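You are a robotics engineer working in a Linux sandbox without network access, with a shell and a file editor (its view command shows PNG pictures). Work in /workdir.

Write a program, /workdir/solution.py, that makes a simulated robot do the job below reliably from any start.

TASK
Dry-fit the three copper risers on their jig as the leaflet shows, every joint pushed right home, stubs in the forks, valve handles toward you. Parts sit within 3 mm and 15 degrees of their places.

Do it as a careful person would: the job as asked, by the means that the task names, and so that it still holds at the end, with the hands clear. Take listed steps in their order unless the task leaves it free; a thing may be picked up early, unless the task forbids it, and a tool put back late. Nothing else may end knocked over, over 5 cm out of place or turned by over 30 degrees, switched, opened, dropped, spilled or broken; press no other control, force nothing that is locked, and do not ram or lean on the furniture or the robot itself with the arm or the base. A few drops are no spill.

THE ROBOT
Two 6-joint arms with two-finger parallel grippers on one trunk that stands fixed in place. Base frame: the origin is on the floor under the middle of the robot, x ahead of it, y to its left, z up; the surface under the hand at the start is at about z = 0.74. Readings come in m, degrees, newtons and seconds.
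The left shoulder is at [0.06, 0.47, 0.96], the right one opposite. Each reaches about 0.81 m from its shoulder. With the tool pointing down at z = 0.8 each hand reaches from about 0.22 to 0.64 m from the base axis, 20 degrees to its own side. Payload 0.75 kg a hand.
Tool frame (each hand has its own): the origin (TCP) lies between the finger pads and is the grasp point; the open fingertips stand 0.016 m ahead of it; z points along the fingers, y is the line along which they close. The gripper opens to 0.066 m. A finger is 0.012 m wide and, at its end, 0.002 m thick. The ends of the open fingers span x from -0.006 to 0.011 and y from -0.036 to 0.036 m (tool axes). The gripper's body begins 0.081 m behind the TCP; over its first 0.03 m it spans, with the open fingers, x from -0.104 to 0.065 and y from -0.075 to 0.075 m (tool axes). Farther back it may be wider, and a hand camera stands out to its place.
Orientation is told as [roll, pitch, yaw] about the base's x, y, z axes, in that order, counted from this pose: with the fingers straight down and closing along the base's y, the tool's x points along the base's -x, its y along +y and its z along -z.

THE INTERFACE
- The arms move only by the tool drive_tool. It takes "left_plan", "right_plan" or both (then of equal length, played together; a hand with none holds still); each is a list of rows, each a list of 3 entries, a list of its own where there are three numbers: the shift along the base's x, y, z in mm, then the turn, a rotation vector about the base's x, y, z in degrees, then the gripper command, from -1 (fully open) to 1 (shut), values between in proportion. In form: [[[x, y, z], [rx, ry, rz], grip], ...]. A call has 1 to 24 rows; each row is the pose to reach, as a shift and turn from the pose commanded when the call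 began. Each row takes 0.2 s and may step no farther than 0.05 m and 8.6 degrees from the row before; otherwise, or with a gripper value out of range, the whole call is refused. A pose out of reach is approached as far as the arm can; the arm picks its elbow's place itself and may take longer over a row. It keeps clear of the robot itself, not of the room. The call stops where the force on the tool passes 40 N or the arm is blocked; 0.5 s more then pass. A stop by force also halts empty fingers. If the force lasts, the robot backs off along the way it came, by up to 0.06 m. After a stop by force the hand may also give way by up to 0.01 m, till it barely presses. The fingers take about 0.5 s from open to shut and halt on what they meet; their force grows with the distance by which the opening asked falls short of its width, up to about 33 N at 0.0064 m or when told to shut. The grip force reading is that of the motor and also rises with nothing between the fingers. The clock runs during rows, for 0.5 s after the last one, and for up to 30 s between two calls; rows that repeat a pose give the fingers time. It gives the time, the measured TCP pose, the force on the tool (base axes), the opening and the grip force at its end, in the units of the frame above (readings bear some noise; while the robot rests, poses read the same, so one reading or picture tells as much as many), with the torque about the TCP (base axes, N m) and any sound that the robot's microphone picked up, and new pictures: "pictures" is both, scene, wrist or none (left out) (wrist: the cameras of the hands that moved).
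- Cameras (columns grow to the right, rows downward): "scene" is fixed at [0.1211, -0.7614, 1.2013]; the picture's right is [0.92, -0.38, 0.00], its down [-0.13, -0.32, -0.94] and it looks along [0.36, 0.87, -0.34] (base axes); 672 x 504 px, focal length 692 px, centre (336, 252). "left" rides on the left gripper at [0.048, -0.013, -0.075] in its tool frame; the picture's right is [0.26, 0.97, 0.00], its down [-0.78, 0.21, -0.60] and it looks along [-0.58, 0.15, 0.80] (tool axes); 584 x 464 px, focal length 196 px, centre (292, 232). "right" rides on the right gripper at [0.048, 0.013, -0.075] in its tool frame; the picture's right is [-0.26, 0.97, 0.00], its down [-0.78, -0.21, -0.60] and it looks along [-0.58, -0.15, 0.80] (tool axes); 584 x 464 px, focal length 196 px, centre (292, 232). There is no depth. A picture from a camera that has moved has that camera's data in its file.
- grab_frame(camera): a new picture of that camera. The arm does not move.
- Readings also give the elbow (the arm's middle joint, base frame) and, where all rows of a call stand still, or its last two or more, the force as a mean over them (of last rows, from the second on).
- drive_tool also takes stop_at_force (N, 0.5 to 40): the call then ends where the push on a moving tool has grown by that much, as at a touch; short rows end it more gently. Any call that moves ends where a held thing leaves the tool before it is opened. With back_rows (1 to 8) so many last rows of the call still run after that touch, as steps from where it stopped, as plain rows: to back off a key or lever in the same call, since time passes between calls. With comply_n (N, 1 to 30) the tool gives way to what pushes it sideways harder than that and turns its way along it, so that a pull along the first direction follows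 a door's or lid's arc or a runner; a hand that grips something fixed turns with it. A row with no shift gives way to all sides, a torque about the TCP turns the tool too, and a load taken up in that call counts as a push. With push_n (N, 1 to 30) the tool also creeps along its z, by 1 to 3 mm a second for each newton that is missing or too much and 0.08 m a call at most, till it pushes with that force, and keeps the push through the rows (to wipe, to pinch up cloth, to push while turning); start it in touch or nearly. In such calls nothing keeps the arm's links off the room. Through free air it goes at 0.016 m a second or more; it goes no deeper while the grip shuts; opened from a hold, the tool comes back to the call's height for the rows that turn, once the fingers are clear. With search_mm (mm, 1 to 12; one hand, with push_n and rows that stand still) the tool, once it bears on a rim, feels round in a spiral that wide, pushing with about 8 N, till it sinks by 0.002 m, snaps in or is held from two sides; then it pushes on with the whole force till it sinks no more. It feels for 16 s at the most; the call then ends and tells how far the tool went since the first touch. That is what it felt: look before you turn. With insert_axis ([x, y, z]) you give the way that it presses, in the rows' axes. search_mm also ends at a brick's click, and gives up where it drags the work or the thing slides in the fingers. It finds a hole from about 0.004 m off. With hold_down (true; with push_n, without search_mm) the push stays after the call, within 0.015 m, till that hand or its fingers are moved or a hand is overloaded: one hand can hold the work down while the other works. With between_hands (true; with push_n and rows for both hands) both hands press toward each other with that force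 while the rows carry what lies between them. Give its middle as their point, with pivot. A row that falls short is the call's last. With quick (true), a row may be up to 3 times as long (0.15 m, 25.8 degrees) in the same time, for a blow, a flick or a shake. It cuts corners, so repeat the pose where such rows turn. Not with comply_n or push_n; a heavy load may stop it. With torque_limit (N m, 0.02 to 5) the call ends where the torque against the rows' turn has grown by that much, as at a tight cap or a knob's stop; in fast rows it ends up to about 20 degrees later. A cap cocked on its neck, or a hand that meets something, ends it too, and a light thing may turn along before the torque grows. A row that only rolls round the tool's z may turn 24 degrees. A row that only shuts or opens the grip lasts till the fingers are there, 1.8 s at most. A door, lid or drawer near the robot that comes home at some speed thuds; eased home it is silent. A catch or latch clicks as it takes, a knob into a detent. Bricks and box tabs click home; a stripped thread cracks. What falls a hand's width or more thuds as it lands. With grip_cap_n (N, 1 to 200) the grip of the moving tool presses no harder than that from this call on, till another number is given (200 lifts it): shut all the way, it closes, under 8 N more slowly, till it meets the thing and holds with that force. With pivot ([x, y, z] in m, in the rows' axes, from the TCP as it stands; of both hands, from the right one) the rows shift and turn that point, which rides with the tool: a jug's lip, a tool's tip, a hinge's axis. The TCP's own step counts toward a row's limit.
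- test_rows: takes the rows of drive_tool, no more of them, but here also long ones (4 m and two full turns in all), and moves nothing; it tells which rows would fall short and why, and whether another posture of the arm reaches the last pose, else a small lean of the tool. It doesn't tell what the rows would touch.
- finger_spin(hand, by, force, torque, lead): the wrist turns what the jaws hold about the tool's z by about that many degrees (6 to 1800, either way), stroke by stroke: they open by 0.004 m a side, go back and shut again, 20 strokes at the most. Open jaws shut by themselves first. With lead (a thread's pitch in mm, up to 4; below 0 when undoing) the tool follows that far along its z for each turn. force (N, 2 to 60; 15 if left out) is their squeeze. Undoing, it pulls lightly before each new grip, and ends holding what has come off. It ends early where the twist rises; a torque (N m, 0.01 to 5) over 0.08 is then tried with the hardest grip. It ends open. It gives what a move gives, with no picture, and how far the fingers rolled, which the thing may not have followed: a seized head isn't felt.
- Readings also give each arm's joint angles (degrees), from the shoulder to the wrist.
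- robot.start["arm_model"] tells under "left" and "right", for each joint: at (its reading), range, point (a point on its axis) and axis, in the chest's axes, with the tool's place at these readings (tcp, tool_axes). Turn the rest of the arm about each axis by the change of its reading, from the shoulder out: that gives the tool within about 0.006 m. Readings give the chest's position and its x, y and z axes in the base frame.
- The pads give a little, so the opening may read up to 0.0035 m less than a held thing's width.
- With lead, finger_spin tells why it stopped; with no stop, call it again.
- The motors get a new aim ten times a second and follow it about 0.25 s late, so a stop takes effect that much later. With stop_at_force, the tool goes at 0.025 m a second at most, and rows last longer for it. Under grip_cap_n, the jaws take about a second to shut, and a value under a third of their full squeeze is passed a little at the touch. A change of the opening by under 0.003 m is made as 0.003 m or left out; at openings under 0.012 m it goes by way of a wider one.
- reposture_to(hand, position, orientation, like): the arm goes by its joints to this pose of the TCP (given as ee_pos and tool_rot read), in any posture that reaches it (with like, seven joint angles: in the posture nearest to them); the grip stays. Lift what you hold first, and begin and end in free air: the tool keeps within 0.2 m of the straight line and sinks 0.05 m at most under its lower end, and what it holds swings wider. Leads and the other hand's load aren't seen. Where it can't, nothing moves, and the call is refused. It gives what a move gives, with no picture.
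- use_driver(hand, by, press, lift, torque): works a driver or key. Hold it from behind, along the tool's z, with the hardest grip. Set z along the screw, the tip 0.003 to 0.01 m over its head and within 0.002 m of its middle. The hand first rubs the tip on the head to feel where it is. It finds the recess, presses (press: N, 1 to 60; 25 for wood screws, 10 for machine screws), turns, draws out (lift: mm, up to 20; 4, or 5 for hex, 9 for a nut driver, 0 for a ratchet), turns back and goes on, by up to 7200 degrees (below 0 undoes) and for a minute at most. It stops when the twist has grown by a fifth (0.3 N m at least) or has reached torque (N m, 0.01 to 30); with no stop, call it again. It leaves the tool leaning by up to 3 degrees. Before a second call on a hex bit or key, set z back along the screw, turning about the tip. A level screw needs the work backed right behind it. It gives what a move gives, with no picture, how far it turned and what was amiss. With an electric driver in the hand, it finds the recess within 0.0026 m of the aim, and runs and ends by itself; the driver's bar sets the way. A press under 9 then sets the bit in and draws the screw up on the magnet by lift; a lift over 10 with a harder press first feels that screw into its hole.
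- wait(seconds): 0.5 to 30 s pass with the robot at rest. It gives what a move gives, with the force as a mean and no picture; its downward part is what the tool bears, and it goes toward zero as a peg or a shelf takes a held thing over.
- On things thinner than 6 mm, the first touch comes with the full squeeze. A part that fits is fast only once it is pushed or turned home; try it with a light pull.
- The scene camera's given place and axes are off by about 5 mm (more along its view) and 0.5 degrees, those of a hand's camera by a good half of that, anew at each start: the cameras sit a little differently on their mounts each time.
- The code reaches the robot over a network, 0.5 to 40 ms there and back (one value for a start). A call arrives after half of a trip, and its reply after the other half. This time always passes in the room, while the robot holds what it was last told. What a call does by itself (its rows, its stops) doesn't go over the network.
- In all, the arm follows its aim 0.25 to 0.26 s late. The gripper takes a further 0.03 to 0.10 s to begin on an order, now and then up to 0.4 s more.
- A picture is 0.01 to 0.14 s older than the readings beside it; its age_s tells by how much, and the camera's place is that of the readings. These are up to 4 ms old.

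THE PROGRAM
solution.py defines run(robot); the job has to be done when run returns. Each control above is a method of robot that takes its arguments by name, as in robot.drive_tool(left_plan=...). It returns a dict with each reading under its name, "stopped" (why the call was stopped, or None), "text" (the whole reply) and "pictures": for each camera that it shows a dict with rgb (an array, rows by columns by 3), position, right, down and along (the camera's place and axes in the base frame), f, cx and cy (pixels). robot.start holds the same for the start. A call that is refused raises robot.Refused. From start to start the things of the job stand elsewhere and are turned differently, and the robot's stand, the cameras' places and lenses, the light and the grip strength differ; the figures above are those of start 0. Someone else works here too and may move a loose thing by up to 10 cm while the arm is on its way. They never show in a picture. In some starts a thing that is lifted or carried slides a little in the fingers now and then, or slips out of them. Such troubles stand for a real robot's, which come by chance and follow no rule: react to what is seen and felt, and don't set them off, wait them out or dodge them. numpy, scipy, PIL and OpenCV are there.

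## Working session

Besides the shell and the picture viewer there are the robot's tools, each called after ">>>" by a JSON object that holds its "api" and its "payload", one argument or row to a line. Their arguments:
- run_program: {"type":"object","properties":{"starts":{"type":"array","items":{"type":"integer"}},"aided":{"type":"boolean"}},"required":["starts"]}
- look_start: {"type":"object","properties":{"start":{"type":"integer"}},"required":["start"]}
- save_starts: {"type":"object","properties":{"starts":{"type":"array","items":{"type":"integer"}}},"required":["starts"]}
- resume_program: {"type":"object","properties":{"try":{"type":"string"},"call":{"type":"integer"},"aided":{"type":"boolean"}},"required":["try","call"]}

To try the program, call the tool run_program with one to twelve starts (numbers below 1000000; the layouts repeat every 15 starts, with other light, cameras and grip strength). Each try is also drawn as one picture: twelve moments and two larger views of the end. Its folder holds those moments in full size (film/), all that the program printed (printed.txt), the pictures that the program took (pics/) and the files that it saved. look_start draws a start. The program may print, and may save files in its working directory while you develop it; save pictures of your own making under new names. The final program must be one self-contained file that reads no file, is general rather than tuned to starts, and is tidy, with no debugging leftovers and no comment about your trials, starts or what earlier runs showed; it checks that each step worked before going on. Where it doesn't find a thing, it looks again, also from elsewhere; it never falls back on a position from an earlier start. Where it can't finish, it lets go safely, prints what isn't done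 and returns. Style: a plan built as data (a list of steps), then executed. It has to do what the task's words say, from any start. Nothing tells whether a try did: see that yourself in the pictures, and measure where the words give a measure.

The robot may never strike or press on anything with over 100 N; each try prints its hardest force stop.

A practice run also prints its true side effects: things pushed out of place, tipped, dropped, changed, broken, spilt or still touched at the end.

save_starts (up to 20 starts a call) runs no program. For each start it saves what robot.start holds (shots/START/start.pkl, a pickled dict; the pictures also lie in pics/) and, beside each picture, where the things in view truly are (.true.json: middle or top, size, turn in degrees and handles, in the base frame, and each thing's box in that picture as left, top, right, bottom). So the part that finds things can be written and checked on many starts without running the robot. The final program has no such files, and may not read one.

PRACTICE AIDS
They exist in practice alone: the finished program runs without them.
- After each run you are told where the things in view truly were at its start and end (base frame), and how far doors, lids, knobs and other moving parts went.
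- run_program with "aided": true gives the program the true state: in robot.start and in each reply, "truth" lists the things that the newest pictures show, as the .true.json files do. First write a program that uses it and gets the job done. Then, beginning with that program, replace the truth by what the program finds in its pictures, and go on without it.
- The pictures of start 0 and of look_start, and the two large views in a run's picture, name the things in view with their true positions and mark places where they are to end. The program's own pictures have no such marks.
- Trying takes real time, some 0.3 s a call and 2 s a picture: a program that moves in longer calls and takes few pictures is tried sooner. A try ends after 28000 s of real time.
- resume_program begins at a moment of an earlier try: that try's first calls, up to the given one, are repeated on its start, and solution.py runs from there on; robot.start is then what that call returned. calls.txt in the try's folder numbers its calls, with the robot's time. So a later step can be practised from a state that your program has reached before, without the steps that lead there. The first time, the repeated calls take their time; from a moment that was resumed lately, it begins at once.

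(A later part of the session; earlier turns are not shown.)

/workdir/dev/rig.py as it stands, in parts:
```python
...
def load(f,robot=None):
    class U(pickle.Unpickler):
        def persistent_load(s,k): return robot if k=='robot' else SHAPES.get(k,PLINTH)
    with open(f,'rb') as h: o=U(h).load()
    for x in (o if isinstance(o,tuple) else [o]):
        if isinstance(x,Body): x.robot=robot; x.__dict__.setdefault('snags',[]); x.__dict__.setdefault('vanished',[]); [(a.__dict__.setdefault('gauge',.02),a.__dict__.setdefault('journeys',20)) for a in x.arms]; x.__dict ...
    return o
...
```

View /workdir/runs/050_start80/film.png

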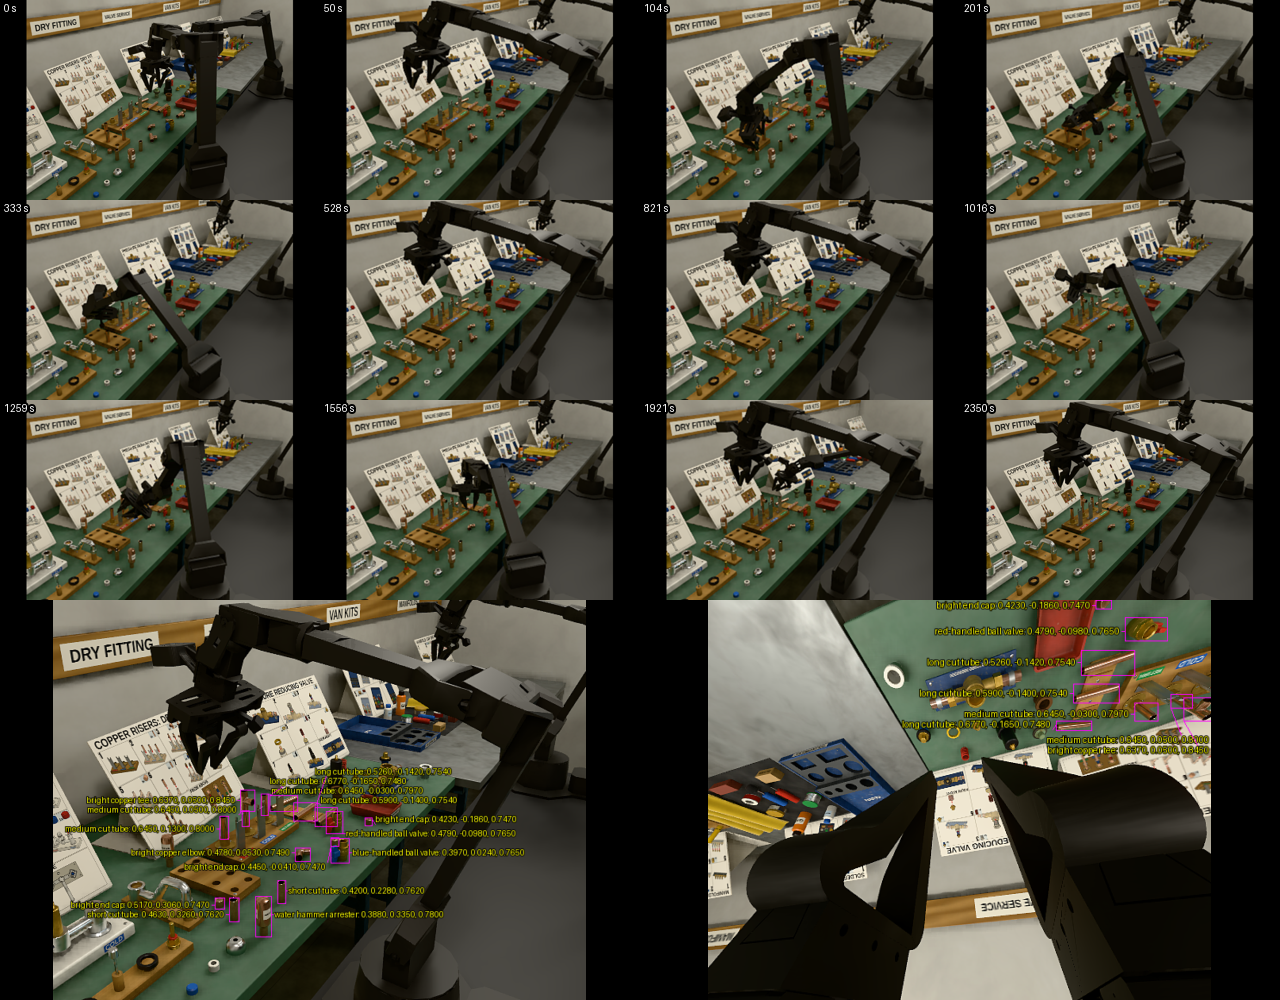

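```bash
cd /workdir && sed -n 63,86p runs/050_start80/exp.txt | cut -c1-260; python3 - <<'E'
import pickle
L=pickle.load(open('/workdir/runs/050_start80/log.pkl','rb'))
for i in list(range(198,218))+list(range(272,284)):
    n,k,r=L[i-1]
    tr=[(t['name'][:18],t['centre'],t['tilt'],t['yaw']) for t in r.get('truth',[]) if 'tee' in t['name']]
    if n!='drive_tool': print(i,n,tr); continue
    side='left' if 'left_plan' in k else 'right'; p=k[side+'_plan']
    print(i,side[0],len(p),[round(x,1) for x in p[-1][0]],round(p[-1][2],2),r[side+'_ee_pos'],r[side+'_tool_rot'],r[side+'_wrist_force'],r[side+'_width'],r[side+'_grasp_force'],r['stopped'] or '',r.get('sound',''),tr, [l for l in r['text'].split('\n') if 'sound' in l or 'hear' in l] if 'text' in r else '')
E
cat src/b_shapes.py
```

```text
[187 615s] take tee@[-233, -182] R c7.1 hold[0, 0, 6] d12 az-92/t21/r-179 > az70/t70/r-0
[192 631s]   sight True 0.75 [ 0.4 -0.2 -0.7] [-0.  0. -0.] [ 417.7 -128.4  748.1] tee(413,-131,749 t90 y177)
[196 639s]   width 0.0167
[203 661s]   set down
[203 661s] take tee@[-269, -109] L c4.3 hold[0, 0, 44] d2 az-34/t60/r0 > az-15/t60/r0
[209 674s]   sight True 0.55 [ 0.4 -2.1 -0.5] [ 0.  0. -2.] [381.4 -57.8 764.3] tee(376,-61,765 t180 y68)
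[213 683s]    !! ['stopped in row 8 (left hand): the held thing left the tool; the commanded pose is now the measured one']
[213 683s] RECOVER stopped in row 8 (left hand): the held thing left the tool; the commanded pose is now the measured one ['work', 'mount', 'fetch', 'take', 'slide', 'move', 'play']
[214 688s]    !! ['heard: thud']
[270 874s] search done, missing ['tee'] ['long[683, -161, 750]', 'cap[450, -37, 747]', 'elbo[482, 58, 748]', 'cap[428, -183, 748]', 'tee[425, 132, 749]', 'arre[389, 339, 779]', 'red [485, -95, 764]', 'long[595, -136, 755]', 'long[531, -138, 755]', 'shor[466, 3
[270 874s] == recovered, missing ['tee'] clock 664 cpu 99 mem 456
[270 876s] take tee@[-224, 79] L c30.4 hold[-19, 0, 25] d12 az38/t40/r-0 > az-50/t90/r-90
[273 881s]   sight True 0.67 [ 0.5  0.7 -0.3] [-0. -0. -1.] [424.9 132.8 748.3] tee(422,128,749 t90 y-142)
[280 892s]    !! ['stopped in row 9 (left hand): the held thing left the tool; the commanded pose is now the measured one']
[280 892s] RECOVER stopped in row 9 (left hand): the held thing left the tool; the commanded pose is now the measured one ['work', 'mount', 'fetch', 'take', 'slide', 'move', 'play']
[334 1069s] search done, missing ['tee'] ['long[683, -161, 750]', 'cap[450, -37, 747]', 'elbo[482, 58, 748]', 'cap[428, -183, 748]', 'arre[389, 339, 779]', 'red [485, -95, 764]', 'long[595, -136, 755]', 'long[531, -138, 755]', 'shor[466, 331, 761]', 'shor[422,
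[334 1069s] == recovered, missing ['tee'] clock 839 cpu 129 mem 456
[334 1070s] take tee@[-249, 63] L c6.7 hold[0, 0, 6] d12 az-55/t41/r-179 > az-29/t50/r0
[338 1077s]   sight True 0.69 [ 0.2 -0.4 -0.4] [-0. -0.  0.] [400.5 116.  748.3] tee(397,113,749 t90 y34)
[342 1084s]   width 0.0167
[349 1107s]   set down
[349 1107s] take tee@[-248, 88] L c4.1 hold[0, 0, 44] d2 az-134/t60/r0 > az-15/t60/r0
[353 1119s]   sight True 0.60 [-3.7 -1.6 -0.5] [-0. -0.  1.] [396.4 140.  764. ] tee(396,137,765 t180 y-30)
[356 1125s]   width 0.0141
198 r 3 [-1.4, 2.1, -3.9] 1.0 [0.3868, -0.0728, 0.8352] [-3.2, -71.3, 73.6] [-0.1, -0.4, -2.5] 0.0167 24.7   [('bright copper tee', [0.422, 0.128, 0.749], 90, -142.0), ('bright copper tee', [0.377, -0.064, 0.808], 179, 70.0)] []
199 r 11 [0.4, 0.7, -39.5] 1.0 [0.3844, -0.0717, 0.7961] [-3.5, -71.4, 74.0] [-0.3, -0.2, -2.1] 0.0167 24.2   [('bright copper tee', [0.422, 0.128, 0.749], 90, -142.0), ('bright copper tee', [0.374, -0.062, 0.768], 179, 70.0)] []
200 r 8 [-2.9, 0.1, -14.7] 1.0 [0.386, -0.0708, 0.7925] [-2.9, -72.1, 71.5] [-2.3, -2.8, 7.0] 0.0167 24.7   [('bright copper tee', [0.422, 0.128, 0.749], 90, -142.0), ('bright copper tee', [0.376, -0.061, 0.765], 179, 68.0)] []
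201 r 3 [3.8, 0.1, 10.3] 1.0 [0.3861, -0.0706, 0.7924] [-2.8, -72.1, 71.3] [0.0, 0.2, -2.7] 0.0167 25.1   [('bright copper tee', [0.422, 0.128, 0.749], 90, -142.0), ('bright copper tee', [0.376, -0.061, 0.765], 179, 68.0)] []
202 r 2 [0.0, 0.0, 0.0] 0.1 [0.3861, -0.0705, 0.7925] [-2.8, -72.1, 71.4] [0.8, 0.1, -2.2] 0.0296 0.0   [('bright copper tee', [0.422, 0.128, 0.749], 90, -142.0), ('bright copper tee', [0.376, -0.061, 0.765], 180, 68.0)] []
203 r 10 [-14.2, -35.0, 12.0] 0.1 [0.3723, -0.1046, 0.8063] [-4.2, -72.3, 72.8] [2.1, 1.6, -4.1] 0.0296 0.1   [('bright copper tee', [0.422, 0.128, 0.749], 90, -142.0), ('bright copper tee', [0.376, -0.061, 0.765], 180, 68.0)] []
204 r 24 [1.1, -340.8, 300.0] 0.1 [0.3757, -0.4422, 1.1037] [5.5, -15.9, 5.4] [0.7, 0.4, -4.2] 0.0296 0.0   [('bright copper tee', [0.422, 0.128, 0.749], 90, -142.0), ('bright copper tee', [0.376, -0.061, 0.765], 180, 68.0)] []
205 r 6 [-4.4, -28.7, 12.9] 0.1 [0.3712, -0.4731, 1.12] [-0.3, -17.7, 0.4] [-2.7, -0.2, -3.1] 0.0296 0.0   [('bright copper tee', [0.422, 0.128, 0.749], 90, -142.0), ('bright copper tee', [0.376, -0.061, 0.765], 180, 68.0)] []
206 l 2 [0.0, 0.0, 0.0] 0.14 [0.3776, 0.461, 1.1259] [-4.1, -20.2, -0.7] [0.6, -0.4, 0.3] 0.0274 0.0   [('bright copper tee', [0.422, 0.128, 0.749], 90, -142.0), ('bright copper tee', [0.376, -0.061, 0.765], 180, 68.0)] []
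207 l 24 [-0.4, -485.4, -317.8] 0.14 [0.3769, -0.0197, 0.8041] [0.7, -58.6, -30.8] [-0.9, 4.3, 3.2] 0.0274 0.1   [('bright copper tee', [0.422, 0.128, 0.749], 90, -142.0), ('bright copper tee', [0.376, -0.061, 0.765], 180, 68.0)] []
208 l 5 [-6.3, -3.7, -0.7] 0.14 [0.3684, -0.0237, 0.7956] [0.4, -58.0, -31.5] [1.0, -1.1, -2.7] 0.0274 0.1   [('bright copper tee', [0.422, 0.128, 0.749], 90, -142.0), ('bright copper tee', [0.376, -0.061, 0.765], 180, 68.0)] []
209 grab_frame [('bright copper tee', [0.422, 0.128, 0.749], 90, -142.0), ('bright copper tee', [0.376, -0.061, 0.765], 180, 68.0)]
210 l 11 [30.2, -23.0, -16.9] 0.14 [0.3982, -0.0463, 0.7802] [-0.8, -58.1, -33.0] [0.4, -0.4, 0.0] 0.0274 0.1   [('bright copper tee', [0.422, 0.128, 0.749], 90, -142.0), ('bright copper tee', [0.376, -0.061, 0.765], 180, 68.0)] []
211 l 4 [-0.8, 0.0, -1.2] 0.14 [0.3977, -0.0466, 0.7799] [-1.5, -57.9, -32.3] [0.6, 0.0, -0.5] 0.0274 0.1   [('bright copper tee', [0.422, 0.128, 0.749], 90, -142.0), ('bright copper tee', [0.376, -0.061, 0.765], 180, 68.0)] []
212 l 2 [0.0, 0.0, 0.0] 1.0 [0.3978, -0.0459, 0.7797] [-0.7, -57.8, -32.9] [-0.5, -0.4, -0.5] 0.0148 25.2   [('bright copper tee', [0.422, 0.128, 0.749], 90, -142.0), ('bright copper tee', [0.376, -0.06, 0.765], 180, 68.0)] []
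213 l 11 [-0.7, 0.5, 45.8] 1.0 [0.3967, -0.0477, 0.8245] [-1.3, -57.7, -32.7] [0.2, -0.3, 0.8] 0.0 18.8 stopped in row 8 (left hand): the held thing left the tool; the commanded pose is now the measured one  [('bright copper tee', [0.422, 0.128, 0.749], 90, -142.0), ('bright copper tee', [0.236, -0.081, 0.221], 76, 127.0)] []
214 l 24 [-12.8, 513.2, 287.0] 1.0 [0.3872, 0.4625, 1.1203] [-1.8, -20.4, 0.8] [4.4, -0.4, 2.5] 0.0 18.1   [('bright copper tee', [0.422, 0.128, 0.749], 90, -142.0), ('bright copper tee', [0.372, -0.077, 0.009], 90, -43.0)] ['heard: thud']
215 l 5 [-8.5, -1.4, 7.2] 1.0 [0.3773, 0.4613, 1.1267] [-3.7, -20.4, -0.9] [1.0, 0.7, -0.2] 0.0 18.3   [('bright copper tee', [0.422, 0.128, 0.749], 90, -142.0), ('bright copper tee', [0.372, -0.077, 0.009], 90, -43.0)] []
216 r 22 [46.9, 393.6, -234.7] 0.1 [0.4162, -0.0809, 0.879] [28.4, -23.0, 99.8] [4.9, 3.2, 0.1] 0.0296 0.0   [('bright copper tee', [0.422, 0.128, 0.749], 90, -142.0), ('bright copper tee', [0.372, -0.077, 0.009], 90, -43.0)] []
217 grab_frame [('bright copper tee', [0.422, 0.128, 0.749], 90, -142.0), ('bright copper tee', [0.372, -0.077, 0.009], 90, -43.0)]
272 l 22 [9.7, -353.8, -340.3] 0.14 [0.3822, 0.1115, 0.7802] [2.9, -36.4, 38.5] [-2.5, 4.1, -0.1] 0.0281 0.1   [('bright copper tee', [0.422, 0.128, 0.749], 90, -142.0), ('bright copper tee', [0.372, -0.077, 0.009], 90, -43.0)] []
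273 grab_frame [('bright copper tee', [0.422, 0.128, 0.749], 90, -142.0), ('bright copper tee', [0.372, -0.077, 0.009], 90, -43.0)]
274 l 11 [21.2, 17.4, -30.5] 0.14 [0.4051, 0.1297, 0.7509] [1.8, -37.1, 38.0] [-0.5, 1.8, -0.1] 0.0277 0.0   [('bright copper tee', [0.422, 0.128, 0.749], 90, -142.0), ('bright copper tee', [0.372, -0.077, 0.009], 90, -43.0)] []
275 l 4 [-1.0, -0.2, -0.7] 0.14 [0.405, 0.1297, 0.7509] [1.8, -36.9, 38.2] [-0.4, 0.2, 0.0] 0.0277 0.2   [('bright copper tee', [0.422, 0.128, 0.749], 90, -142.0), ('bright copper tee', [0.372, -0.077, 0.009], 90, -43.0)] []
276 l 4 [-0.8, -0.3, -0.6] 0.14 [0.4051, 0.1295, 0.7509] [1.7, -36.7, 38.4] [2.4, -2.2, 1.7] 0.0281 0.8   [('bright copper tee', [0.422, 0.128, 0.749], 90, -142.0), ('bright copper tee', [0.372, -0.077, 0.009], 90, -43.0)] []
277 l 4 [-0.8, -0.1, -0.5] 0.14 [0.4049, 0.1295, 0.7509] [2.1, -36.5, 37.8] [1.9, -2.8, 2.4] 0.0281 0.7   [('bright copper tee', [0.422, 0.128, 0.749], 90, -142.0), ('bright copper tee', [0.372, -0.077, 0.009], 90, -43.0)] []
278 l 4 [-0.7, -0.4, -0.6] 0.14 [0.4049, 0.1294, 0.7509] [2.1, -36.3, 37.9] [2.1, -2.2, 3.2] 0.0277 0.1   [('bright copper tee', [0.422, 0.128, 0.749], 90, -142.0), ('bright copper tee', [0.372, -0.077, 0.009], 90, -43.0)] []
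279 l 2 [0.0, 0.0, 0.0] 1.0 [0.4042, 0.1285, 0.7505] [2.0, -36.1, 37.8] [2.4, -3.5, 2.9] 0.0167 25.4   [('bright copper tee', [0.422, 0.128, 0.749], 90, -139.0), ('bright copper tee', [0.372, -0.077, 0.009], 90, -43.0)] []
280 l 11 [0.5, -1.5, 46.8] 1.0 [0.4034, 0.1276, 0.7938] [2.4, -35.8, 37.0] [-0.5, 1.4, 0.7] 0.0 19.6 stopped in row 9 (left hand): the held thing left the tool; the commanded pose is now the measured one  [('bright copper tee', [0.397, 0.113, 0.749], 90, 34.0), ('bright copper tee', [0.372, -0.077, 0.009], 90, -43.0)] []
281 l 21 [-28.8, 336.5, 329.0] 1.0 [0.3785, 0.4581, 1.1261] [-3.9, -20.1, -0.9] [0.9, -0.9, 0.2] 0.0 19.7   [('bright copper tee', [0.397, 0.113, 0.749], 90, 34.0), ('bright copper tee', [0.372, -0.077, 0.009], 90, -43.0)] []
282 l 20 [48.0, -312.9, -236.8] 1.0 [0.4211, 0.1483, 0.8857] [8.7, -18.2, -99.5] [1.8, -2.0, 1.7] 0.0 19.6   [('bright copper tee', [0.397, 0.113, 0.749], 90, 34.0), ('bright copper tee', [0.372, -0.077, 0.009], 90, -43.0)] []
283 grab_frame [('bright copper tee', [0.397, 0.113, 0.749], 90, 34.0), ('bright copper tee', [0.372, -0.077, 0.009], 90, -43.0)]


# ---------------------------------------------------------------- solids
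# A solid tells its distance from points, whether it hides them, its surface, and its outline as seen from an eye.

GLINT = 0.2 * MM  # polished sides mirror what lies behind them, and so look this much thinner


class Rod:
    """A cylinder from a to b. `lines` names its visible edges: s sides, a and b rims, A and B bores."""

    def __init__(self, a, b, diameter, lines="sab", bore=0):
        self.a, self.b, self.lines = np.array(a) * MM, np.array(b) * MM, lines
        self.radius, self.bore, self.length = diameter * MM / 2, bore * MM / 2, norm(self.b - self.a)
        self.axis = unit(self.b - self.a)
        self.across = np.linalg.svd(self.axis[None])[2][1:]
        self.corners = np.vstack([end + self.radius * self.ring(1, 0.4) for end in (self.a, self.b)])

    def ring(self, radius, step):
        t = np.linspace(0, 2 * np.pi, max(8, int(2 * np.pi * radius / step)), endpoint=False)
        return np.c_[np.cos(t), np.sin(t)] @ self.across

    def surface(self, step):
        ring = self.ring(self.radius, step)
        return np.vstack([c + self.radius * ring for c in np.linspace(self.a, self.b, int(self.length / step) + 2)]
                         + [c + self.radius / 2 * ring[::2] for c in (self.a, self.b)])

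    def distance(self, points):
        d = points - self.a
        along = d @ self.axis
        side = np.sqrt(np.maximum(np.einsum("ij,ij->i", d, d) - along ** 2, 0)) - self.radius
        end = np.abs(along - self.length / 2) - self.length / 2
        return np.minimum(np.maximum(side, end), 0) + np.sqrt(np.maximum(side, 0) ** 2 + np.maximum(end, 0) ** 2)

    def hides(self, points, eye, grow):
        o, d = points - self.a, eye - points
        o_along, d_along = o @ self.axis, d @ self.axis + 1e-12
        o, d = o - o_along[..., None] * self.axis, d - d_along[..., None] * self.axis
        a, b, c = (d * d).sum(-1) + 1e-15, (o * d).sum(-1), (o * o).sum(-1) - (self.radius + grow) ** 2
        root = np.sqrt(np.maximum(b * b - a * c, 0))
        t0, t1 = (-grow - o_along) / d_along, (self.length + grow - o_along) / d_along
        enter = np.maximum((-b - root) / a, np.minimum(t0, t1))
        leave = np.minimum((-b + root) / a, np.maximum(t0, t1))
        return np.maximum(enter, 0) < np.minimum(leave, 1)

    def outline(self, eye, step):
        """Pairs of points on the edges and the edges' directions there."""
        toward = eye - self.a - (eye - self.a) @ self.axis * self.axis
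        if "s" in self.lines and norm(toward) > 1.2 * self.radius:
            c, toward = self.radius / norm(toward), unit(toward)
            n = max(2, int(self.length / step))
            spine = self.a + np.outer((np.arange(n) + 0.5) / n, self.b - self.a)
            for sign in (1, -1):
                out = c * toward + sign * np.sqrt(1 - c * c) * np.cross(self.axis, toward)
                yield spine + (self.radius - GLINT) * out, np.tile(self.axis, (n, 1))
        for key in self.lines.replace("s", ""):
            radius = self.radius if key.islower() else self.bore
            ring = self.ring(radius, step)
            yield (self.a if key in "aA" else self.b) + radius * ring, np.cross(self.axis, ring)


class Hull:
    """The convex hull of some corners. It shows its sharp edges and its silhouette."""

    def __init__(self, corners, lines=True, sharp=40 * DEG):
        self.corners, self.lines = np.array(corners, float) * MM, lines
        hull = ConvexHull(self.corners)
        self.planes, self.faces = np.unique(hull.equations.round(7), axis=0), self.corners[hull.simplices]
        folds = [(np.delete(hull.simplices[i], k), (i, j)) for i, others in enumerate(hull.neighbors)
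                 for k, j in enumerate(others) if i < j and hull.equations[i, :3] @ hull.equations[j, :3] < 0.999]
        ends, sides = np.moveaxis(folds, 1, 0)
        self.edges, self.sides = self.corners[ends], hull.equations[sides]
        self.sharp = angle_between(self.sides[:, 0, :3], self.sides[:, 1, :3]) > sharp

    def surface(self, step):
        u, v = grid(*[np.linspace(0, 1, int(2 * np.ptp(self.corners, axis=0).max() / step) + 2)] * 2)
        points = np.vstack([self.corners] + [np.linspace(a, b, 60) for a, b in self.edges]
                           + [np.c_[u, v, 1 - u - v][u + v <= 1] @ face for face in self.faces])
        return points[np.unique((points / step).round(), axis=0, return_index=True)[1]]

    def distance(self, points):
        return (self.planes[:, :3] @ points.T + self.planes[:, 3:]).max(0)

    def hides(self, points, eye, grow):
        height = points @ self.planes[:, :3].T + self.planes[:, 3] - grow
        slope = (eye - points) @ self.planes[:, :3].T + 1e-12
        t = -height / slope
        return np.where(slope < 0, t, 0).max(-1).clip(0) < np.where(slope > 0, t, 1).min(-1).clip(max=1)

    def outline(self, eye, step):
        for a, b in self.edges[self.sharp | ((self.sides @ np.r_[eye, 1]).prod(1) < 0)] if self.lines else ():
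            n = round(norm(b - a) / step)
            if n:
                yield a + np.outer((np.arange(n) + 0.5) / n, b - a), np.tile(unit(b - a), (n, 1))


def box(xs, ys, zs, lines=True):
    return Hull(list(itertools.product(xs, ys, zs)), lines)


def cushion(xs, ys, zs, radius):
    """A box with rounded edges."""
    inner = np.array(list(itertools.product(*[(low + radius, high - radius) for low, high in (xs, ys, zs)])))
    ball = unit(np.array([d for d in itertools.product((-1.0, 0, 1), repeat=3) if 0 < np.count_nonzero(d) < 3]))
    return Hull((inner[:, None] + radius * ball).reshape(-1, 3), sharp=np.pi)


def upright(z0, z1, diameter, lines="sab", bore=0):
    return Rod((0, 0, z0), (0, 0, z1), diameter, lines, bore)


def lathe(profile, sides=16):
    """A smooth solid through rings given as (height, diameter)."""
    return Hull([turn(2, 2 * np.pi * i / sides) @ (0, d / 2, z) for z, d in profile for i in range(sides)], sharp=55 * DEG)


class Shape:
    """A union of solids. When it moves, points `step` mm apart stand for it and keep `pad` mm of extra room."""

    def __init__(self, *solids, step=4, pad=0):
        self.solids, self.step, self.pad = solids, step * MM, pad * MM
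        corners = np.vstack([s.corners for s in solids])
        self.middle, self.half = (corners.min(0) + corners.max(0)) / 2, np.ptp(corners, axis=0) / 2

    @cached_property
    def skin(self):
        points = np.vstack([s.surface(self.step) for s in self.solids])
        return points[self.distance(points) > -0.5 * MM]

    @cached_property
    def bunches(self):
        bunches = [self.skin]
        while len(bunches[0]) > 20:
            bunches = [half for b in bunches for half in np.array_split(b[b[:, np.ptp(b, axis=0).argmax()].argsort()], 2)]
        return np.array([np.resize(b, (20, 3)) for b in bunches])

    def distance(self, points):
        return np.min([s.distance(points) for s in self.solids], axis=0)

    def hides(self, T, points, eye, grow):
        back = inv(T)
        points, eye = apply(back, points), apply(back, eye)
        near = norm(np.cross(self.middle - eye, unit(points - eye))) < norm(self.half) + 3 * MM
        if near.any():
            eye = np.broadcast_to(eye, points.shape)[near]
            near[near] = np.any([s.hides(points[near], eye, grow) for s in self.solids], axis=0)
        return near

    def outline(self, T, eye, step):
        eye = apply(inv(T), eye)
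        points, directions = zip(*[line for s in self.solids for line in s.outline(eye, step)])
        return apply(T, np.vstack(points)), np.vstack(directions) @ T[:3, :3].T


class Thing:
    """A shape at a place."""

    def __init__(self, name, shape, T):
        self.name, self.shape, self.T = name, shape, T

    @property
    def middle(self):
        return apply(self.T, self.shape.middle)


def clearance(movers, things, enough):
    """How far, up to `enough`, shapes stay from the things. `movers` pairs each shape with its frames."""
    frames = np.stack([T for _, T in movers], 1)
    if len(frames) > 300:
        return np.concatenate([clearance([(shape, T[batch]) for shape, T in movers], things, enough)
                               for batch in np.array_split(np.arange(len(frames)), len(frames) // 150)])
    owner = np.repeat(np.arange(len(movers)), [len(shape.bunches) for shape, _ in movers])
    bunches, pads = np.vstack([shape.bunches for shape, _ in movers]), np.array([s.pad for s, _ in movers])[owner]
    radii = norm(bunches - bunches.mean(1, keepdims=True)).max(1) + pads
    centres = np.hstack([shape.bunches.mean(1) @ np.swapaxes(T[:, :3, :3], 1, 2) + T[:, None, :3, 3] for shape, T in movers])
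    room = np.full(len(frames), enough)
    for thing in things if len(frames) else ():
        back, shape = inv(thing.T), thing.shape
        local = apply(back, centres.reshape(-1, 3)).reshape(centres.shape)
        x, y, z = np.moveaxis(np.abs(local - shape.middle) - shape.half, -1, 0)
        i, k = np.nonzero((np.maximum(np.maximum(x, y), z) - radii < room[:, None]) & (room[:, None] > -5 * MM))
        if len(i):
            close = shape.distance(local[i, k]) - radii[k] < room[i]
            i, k = i[close], k[close]
            T = back @ frames[i, owner[k]]
            points = bunches[k] @ np.swapaxes(T[:, :3, :3], 1, 2) + T[:, None, :3, 3]
            np.minimum.at(room, i, shape.distance(points.reshape(-1, 3)).reshape(-1, 20).min(1) - pads[k])
    return room


def overlap(part, things, by):
    points = apply(part.T, np.vstack([part.shape.skin] + [solid.corners.mean(0) for solid in part.shape.solids]))
    return any(thing.shape.distance(apply(inv(thing.T), points)).min() < -by for thing in things
               if norm(thing.middle - part.middle) < norm(thing.shape.half) + norm(part.shape.half))


def hidden(points, eye, things, grow=0):
    return np.any([t.shape.hides(t.T, points, eye, grow) for t in things] + [np.zeros(points.shape[:-1], bool)], axis=0)


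# ---------------------------------------------------------------- the gripper (tool frame, mm)

FINGERS = [Shape(Hull([(x * k, sign * y, z) for k in (1, -1) for x, ys, z in (
    (5.3, (0.8, 3), 16), (28, (6.6, 27), -50), (20, (8, 27), -76)) for y in ys])) for sign in (1, -1)]
PALM = Shape(box((-25, 25), (-75, 75), (-100, -76)), box((25, 65), (-28, 28), (-105, -68)),
             box((-110, -25), (-22, 22), (-140, -85)), box((-35, 35), (-40, 40), (-235, -100)), step=11, pad=4)
FOREARM = Shape(Rod((0, 0, 0), (-300, 0, 0), 70), step=22, pad=10)
OPEN, FINGERTIP = 0.066, 16 * MM * Z
EYE, GAZE = np.array([48, 0, -75]) * MM, np.array([-0.59, 0, 0.81])


def hand(T, opening):
    """The gripper's shapes with their frames."""
    return [(PALM, T)] + [(finger, T @ shift(np.multiply.outer(opening, side * Y / 2)))
                          for finger, side in zip(FINGERS, (1, -1))]


def fingers(opening):
    return [Thing("finger", shape, T) for shape, T in hand(np.eye(4), opening)[1:]]


def lowest(T, opening):
    """The height of the gripper's lowest corner."""
    palm, finger = np.vstack([s.corners for s in PALM.solids]), np.vstack([f.solids[0].corners for f in FINGERS])
    return T[:, 2, 3] + np.minimum((palm @ T[:, 2, :3].T).min(0) - 2 * PALM.pad,
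                                   (finger @ T[:, 2, :3].T).min(0) - np.abs(T[:, 2, 1]) * opening / 2)


# ---------------------------------------------------------------- the kit (mm)

SOCKET, PIPE, BORE, SLEEVE = 12.7, 15.9, 14.0, 17.3
RISERS = {"hot": 80, "cold": 0, "return": -80}
COLLAR, BOARD, LEG = 22, 18, 28.5


class Kind(Shape):
    """A kind of part. Its origin is the middle of the end that goes on first, and it goes on along its -z.

    `holds` are the places to take it by (middle, axis, width, the hand's turns round the axis, cost),
    `flip` turns it into its own likeness, and `rests` are the ways it stands or lies on the bench.
    """

    def __init__(self, solids, holds, rests, flip=None, round=True):
        super().__init__(*solids)
        self.holds, self.round = holds, round
        self.likenesses = np.array([np.eye(4)] + ([] if flip is None else [flip]))
        self.rests = [frame(R, -(R @ self.middle) * (1, 1, 0) - Z * (self.skin @ R[2]).min()) for R in rests]

    def spins_freely(self, T):
        """Whether turning the part about the vertical changes nothing."""
        return self.round and abs(T[2, 2]) > 0.9

    @cached_property
    def grasps(self):
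        """The ways to hold the part with no other touch: tool frame, width held, and the middle of the hold."""
        rows = []
        for middle, axis, diameter, spins, cost in self.holds:
            spin, lean, past = grid(0 if self.round else spins, np.arange(-170, 181, 10), (2, 8, 12))
            R = swing(Z, axis) @ turn(2, spin * DEG) @ leaning(0, lean * DEG, 0)
            rows += [(T, diameter * MM, middle * MM, cost) for T in frame(R, (middle - R[:, :, 2] * past[:, None]) * MM)]
        grasps = np.rec.array(rows, dtype=[("tool", float, (4, 4)), ("width", float),
                                           ("middle", float, 3), ("cost", float)])
        for back, wider, need in ((0, 0, -0.3), (0, 10, 2), (15, 10, 2), (30, 10, 2)):
            movers = hand(grasps.tool @ shift(-back * MM * Z), grasps.width + wider * MM)
            grasps = grasps[clearance(movers, [Thing("", self, np.eye(4))], 3 * MM) > need * MM]
        return grasps

    @cached_property
    def carrying(self):
        """What each grasp costs for carrying: a shallow hold, a hold far from the middle."""
        grasps = self.grasps
        shallow = norm(grasps.middle - grasps.tool[:, :3, 3]) / (14 * MM)
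        return grasps.cost + shallow ** 2 + norm(grasps.middle - self.middle) / (60 * MM)

    @cached_property
    def joining(self):
        """What each grasp costs at a joint: also a long lever, and a poor view of the joint from the hand's camera."""
        grasps = self.grasps
        eyes = placed(grasps.tool, EYE)
        toward = unit(eyes * (1, 1, 0) + 1e-6)
        probes = np.stack([(10 * np.cos(a) * toward + 10 * np.sin(a) * np.cross(Z, toward) + z * Z) * MM
                           for a in (-1.3, 0, 1.3) for z in (3, -5)], 1)
        local = placed(inv(grasps.tool)[:, None], probes)
        unseen = (hidden(local, EYE, fingers(np.median(grasps.width)), 2 * MM)
                  | (angle_between(local - EYE, GAZE) > 47 * DEG)
                  | self.hides(np.eye(4), probes, eyes[:, None], -1.5 * MM))
        return (self.carrying + norm(grasps.middle) / (18 * MM) + 4 * grasps.tool[:, 2, 1] ** 2
                + 4 * unseen.mean(1) + 3 * unit(eyes)[:, 2] ** 4)


STANDING, LYING, FLAT = np.eye(3), turn(1, np.pi / 2), turn(0, np.pi / 2)
ALL_ROUND = np.arange(0, 360, 15)


def on_axis(heights, diameter, cost=0):
    return [(z * Z, Z, diameter, ALL_ROUND, cost) for z in heights]


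def end_for_end(length):
    return frame(turn(0, np.pi), length * MM * Z)


def tube(length, rests):
    holds = on_axis(np.arange(length - 6, 10, -7), PIPE) + on_axis([length - 2.5], PIPE, 4)
    return Kind([upright(0, length, PIPE, "sabAB", BORE)], holds, rests, end_for_end(length))


def tee():
    return Kind([upright(0, SOCKET, SLEEVE, "saA", 16), upright(SOCKET, 50 - SOCKET, 16.2, "s"),
                 upright(50 - SOCKET, 50, SLEEVE, "sbB", 16), Rod((0, 0, 25), (SOCKET - 25, 0, 25), 16.2, "s"),
                 Rod((SOCKET - 25, 0, 25), (-25, 0, 25), SLEEVE, "sbB", 16)],
                on_axis((6, 44), SLEEVE) + [(np.array([-19, 0, 25]), X, SLEEVE, ALL_ROUND, 0)],
                [FLAT, STANDING], end_for_end(50), False)


def elbow():
    t, r = np.linspace(0, np.pi / 2, 5), LEG - SOCKET
    bend = np.c_[r * np.cos(t) - r, 0 * t, SOCKET + r * np.sin(t)]
    return Kind([upright(0, SOCKET, SLEEVE, "saA", 16), Rod((-r, 0, LEG), (-LEG, 0, LEG), SLEEVE, "sbB", 16)]
                + [Rod(a, b, 16.2, "s") for a, b in zip(bend, bend[1:])],
                on_axis([7], SLEEVE) + [(np.array([7 - LEG, 0, LEG]), X, SLEEVE, ALL_ROUND, 0)], [FLAT, turn(1, 129 * DEG)],
                frame(np.array([Z, -Y, X]), LEG * MM * (Z - X)), False)


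def valve():
    wing = [(x, y * side, 24.5 + z * end) for side in (-1, 1) for end in (-1, 1) for x, y, z in (
        (-18, 2.8, 0), (-21.8, 2.6, 19.4), (-23.6, 2.2, 21), (-32, 2.2, 21), (-34.4, 2.2, 19.8), (-35.3, 2.2, 17),
        (-33.6, 2.9, 17))]
    return Kind([upright(0, 14, 21.8, "sa"), upright(14, 27.8, 26, "sa"), lathe([(27.8, 29), (36.2, 29)], 6),
                 upright(36.2, 49, 21.8, "sbB", 19.3), cushion((-34, -15.5), (-7, 7), (17.5, 31.5), 1.5),
                 Hull(wing, sharp=np.pi)],
                on_axis((7, 43), 21.8) + on_axis([20], 25.5)
                + [(np.array([-29, 0, 38]), Z, 5.8, (0, 180), 0), (np.array([-11.2, 0, 24.5]), Z, 48.4, (90, 270), 3)],
                [STANDING, FLAT, FLAT.T], None, False)


def arrester():
    return Kind([upright(0, 23, 15.7, "sa"),
                 lathe([(22, 15), (26, 26.2), (71.2, 26.2), (76, 22.4), (78.5, 12.2), (79.3, 5)], 20)],
                on_axis((33, 42, 51, 60, 66), 26), [STANDING, LYING])


JIG = Shape(box((-80, 35), (-120, 120), (-BOARD, 0)), *[Rod((0, y, 0), (0, y, 4), 48, "b") for y in RISERS.values()],
            *[box((-50, -46), y + np.array(ys), zs) for y in RISERS.values()
              for ys, zs in (((-14, 14), (0, 79)), ((-14, -9), (79, 93)), ((9, 14), (79, 93)))])
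PLATES = Shape(*[box(xs, (y - half, y + half), (-1, 0)) for y in RISERS.values()
                 for xs, half in (((-76, -60), 27), ((-48, -28), 14))])
FLANGE = Shape(upright(4, COLLAR, 22.3, "sbB", 16))
FLANGES = {riser: shift(np.array([0, y, 25 - LEG if riser == "return" else 0]) * MM) for riser, y in RISERS.items()}
DEPTHS = {"medium tube": 11.7, "cap": 13.7}
TOPS = {"flange": COLLAR, "medium tube": 65, "long tube": 95, "short tube": 45, "tee": 50, "cap": 14.5,
        "red valve": 49, "blue valve": 49}
BRANCHES = {"tee": 25, "elbow": LEG}
KINDS = {
    "medium tube": tube(65, [STANDING, LYING]), "long tube": tube(95, [LYING]),
    "short tube": tube(45, [STANDING, LYING]), "tee": tee(), "elbow": elbow(),
    "cap": Kind([upright(0, 12.9, SLEEVE), upright(12.9, 14.5, 14.6, "b")], on_axis((8, 11), SLEEVE), [STANDING, LYING]),
    "red valve": valve(), "blue valve": valve(), "arrester": arrester(),
}


def depth(part):
    """How deep a part goes into its joint, by its name."""
    return DEPTHS.get(part, SOCKET) * MM


def outlet(base, part):
    """Where a part sits when it is home, in the frame of the one that takes it (both by name)."""
    if part == "long tube":
        return frame(turn(1, -np.pi / 2), np.array([SOCKET - BRANCHES[base], 0, BRANCHES[base]]) * MM)
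    return shift((TOPS[base] * MM - depth(part)) * Z)


# What stands fixed round the jig, in the jig's frame: the bench, the tube rack and cradle, and the next stations.
BENCH_HEIGHT = 0.74
BENCH = Shape(box((-312, 500), (-900, 900), (-60, -BOARD), False))
RACK = Shape(box((-155, 25), (152, 238), (-BOARD, 2)))
RACK_HOLES = shift(np.array([(x, y, -12.5) for x in (-137, -89, -41, 7) for y in (172, 218)]) * MM)
CRADLE = Shape(box((-125, 15), (-220, -160), (-20, -12)),
               *[box((x - 1.5, x + 1.5), (-214, -166), (-12, -7.5)) for x in (-112, -96.5, -63.5, -47.5, -15, 1)])
NEIGHBOURS = [Shape(box(xs, ys, (-BOARD, top), False)) for xs, ys, top in (
    ((-136, -10), (304, 357), 78), ((-10, 50), (304, 357), 28), ((-58, 58), (400, 700), 150), ((-180, -128), (380, 700), 60),
    ((-258, -222), (332, 700), 10), ((-270, -148), (-362, -260), 14), ((-200, 60), (-700, -380), 110))]
NEIGHBOURS += [Shape(Rod((x, -323, -BOARD), (x, -323, top), diameter, "")) for x, top, diameter in (
    (-81, 26, 44), (-1, 24, 46), (-1, 34, 34), (-1, 48, 20))]
PLINTH = Shape(box((-300, 205), (-700, 700), (0, 840), False))
```

```bash
cd /workdir && for d in runs/04[0-9]_* runs/050_*; do [ -f $d/exp.txt ] || continue; n=$(grep -c "RECOVER.*\(left the tool\|slipped\)" $d/exp.txt); echo "$(basename $d) drops=$n $(grep UNDONE $d/exp.txt | cut -c1-90)"; grep -B4 "RECOVER.*\(left the tool\|slipped\)" $d/exp.txt | grep "take\|RECOVER" | sed 's/stopped in row.*one//' | cut -c1-150; done
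```

```text
040_start10 drops=0 [980 2635s] UNDONE []
040_start13 drops=1 [802 2332s] UNDONE [('mount', Step(part='medium tube', riser='cold', base='flange')), ('re
[368 1062s] RECOVER the right arm cannot follow a straight line there ['work', 'mount', 'fasten']
[369 1066s] RECOVER  ['work', 'recover', 'stow', 'set_down', 'go', 'move', 'play']
040_start2 drops=0 [764 1860s] UNDONE [('mount', Step(part='elbow', riser='return', base='medium tube')), ('m
040_start3 drops=0 [911 2310s] UNDONE [('refit', Step(part='arrester', riser='cold', base='blue valve'))]
040_start5 drops=0 [930 2299s] UNDONE []
040_start8 drops=0 [1052 2793s] UNDONE [('refit', Step(part='cap', riser='return', base='long tube'))]
041_start10 drops=0 
041_start13 drops=0 
041_start2 drops=0 
041_start3 drops=0 
041_start5 drops=0 
041_start8 drops=0 
042_start15 drops=0 [700 1850s] UNDONE ['mount cap of the return riser', 'mount short tube of the cold riser',
042_start16 drops=0 [864 2177s] UNDONE []
042_start21 drops=0 [672 1729s] UNDONE ['mount long tube of the hot riser', 'review long tube of the hot riser
042_start22 drops=0 [872 2469s] UNDONE ['mount cap of the return riser', 'review cap of the return riser', 'mo
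042_start24 drops=0 [1096 2718s] UNDONE ['mount red valve of the hot riser', 'mount arrester of the cold riser
042_start26 drops=0 [607 1471s] UNDONE ['mount short tube of the hot riser', 'mount blue valve of the cold ris
044_start27 drops=0 [1052 2878s] UNDONE []
044_start29 drops=0 [859 2256s] UNDONE []
044_start36 drops=0 [1043 2927s] UNDONE []
044_start37 drops=0 [917 2380s] UNDONE []
044_start39 drops=1 [749 2988s] UNDONE ['mount medium tube of the hot riser', 'mount medium tube of the return
[94 232s] take medium tube@[-138, 172] R c12.8 hold[0, 0, 52] d12 az60/t50/r-180 > az65/t50/r180
[104 262s] RECOVER  ['work', 'mount', 'bring', 'go', 'move', 'play']
044_start41 drops=0 [1104 3184s] UNDONE []
045_start45 drops=0 [949 2563s] UNDONE []
045_start46 drops=0 [861 2171s] UNDONE []
045_start47 drops=0 [1136 3040s] UNDONE []
045_start50 drops=1 [562 1443s] UNDONE ['mount long tube of the return riser', 'mount cap of the cold riser', 
[472 1207s] take long tube@[31, -216] R c18.9 hold[0, 0, 89] d12 az34/t40/r-0 > az161/t40/r-0 STAGE[-270, -180, -10]
[481 1225s] RECOVER  ['work', 'mount', 'fetch', 'carry', 'take', 'slide', 'move', 'play']
045_start53 drops=0 [962 2664s] UNDONE []
045_start54 drops=1 [666 1724s] UNDONE ['mount long tube of the hot riser', 'mount long tube of the return ris
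[487 1227s] take long tube@[-31, -197] R c9.0 hold[0, 0, 19] d12 az87/t9/r180 > az79/t10/r180 STAGE[-250, 100, -10]
[494 1239s] RECOVER  ['work', 'mount', 'fetch', 'carry', 'take', 'slide', 'move', 'play']
046_start19 drops=0     undone=j.work(agenda); j.leave(); undone=[' '.join(map(str,t)) for t in undone]; j.rob
046_start4 drops=0     undone=j.work(agenda); j.leave(); undone=[' '.join(map(str,t)) for t in undone]; j.rob
046_start5 drops=0 [99 257s] UNDONE []
046_start9 drops=0 [95 240s] UNDONE []
047_start4 drops=0 [132 169s] UNDONE []
048_start63 drops=0 [898 2681s] UNDONE ['mount red valve of the hot riser', 'mount arrester of the cold riser'
048_start64 drops=1 [1223 3440s] UNDONE []
[550 1655s] take tee@[-249, -71] L c4.6 hold[0, 0, 44] d2 az-30/t50/r-0 > az-30/t50/r-0
[558 1670s] RECOVER  ['work', 'mount', 'fetch', 'take', 'slide', 'move', 'play']
048_start65 drops=2 [1179 3526s] UNDONE ['mount long tube of the return riser', 'mount cap of the cold riser',
[373 1157s] RECOVER  ['work', 'mount', 'fetch', 'carry', 'take', 'slide', 'move', 'play']
[374 1161s] RECOVER  ['work', 'recover', 'stow', 'set_down', 'bring', 'go', 'move', 'play']
[772 2320s] take long tube@[-73, 24] R c13.4 hold[0, 0, 89] d12 az49/t41/r-49 > az11/t31/r12
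[780 2359s] RECOVER a part has slipped from the fingers ['work', 'mount', 'fetch', 'take', 'slide', 'move', 'play']
048_start69 drops=2 [1388 3882s] UNDONE ['mount cap of the return riser', 'mount short tube of the cold riser'
[516 1466s] take long tube@[44, -222] R c9.5 hold[0, 0, 54] d12 az22/t18/r122 > az48/t16/r-130
[527 1487s] RECOVER  ['work', 'mount', 'bring', 'go', 'move', 'play']
[669 1840s] take long tube@[-136, -113] R c7.0 hold[0, 0, 54] d12 az-16/t21/r0 > az15/t21/r17
[676 1854s] RECOVER  ['work', 'mount', 'fetch', 'take', 'slide', 'move', 'play']
048_start70 drops=0 [884 2646s] UNDONE []
048_start73 drops=0 [1090 3103s] UNDONE ['nudge cap of the hot riser']
049_start63 drops=0 [924 395s] UNDONE []
050_start78 drops=0 [873 2437s] UNDONE []
050_start79 drops=1 [698 2241s] UNDONE ['mount long tube of the return riser', 'mount cap of the cold riser', 
[86 313s] take long tube@[-260, -20] R c6.6 hold[0, 0, 61] d12 az100/t30/r-180 > az57/t60/r1
[94 337s] RECOVER  ['work', 'tow', 'bring', 'go', 'move', 'play']
050_start80 drops=2 [872 2688s] UNDONE ['mount tee of the hot riser', 'mount elbow of the return riser', 'make
[203 661s] take tee@[-269, -109] L c4.3 hold[0, 0, 44] d2 az-34/t60/r0 > az-15/t60/r0
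[213 683s] RECOVER  ['work', 'mount', 'fetch', 'take', 'slide', 'move', 'play']
[270 876s] take tee@[-224, 79] L c30.4 hold[-19, 0, 25] d12 az38/t40/r-0 > az-50/t90/r-90
[280 892s] RECOVER  ['work', 'mount', 'fetch', 'take', 'slide', 'move', 'play']
050_start82 drops=0 [1031 2867s] UNDONE []
050_start84 drops=1 [1172 3364s] UNDONE []
[892 2474s] take red valve@[-175, -210] R c11.1 hold[0, 0, 43] d12 az-80/t70/r0 > az14/t70/r-0
[900 2496s] RECOVER  ['work', 'mount', 'fetch', 'take', 'grip', 'set_jaws', 'play']
050_start86 drops=0 [903 2539s] UNDONE []
```

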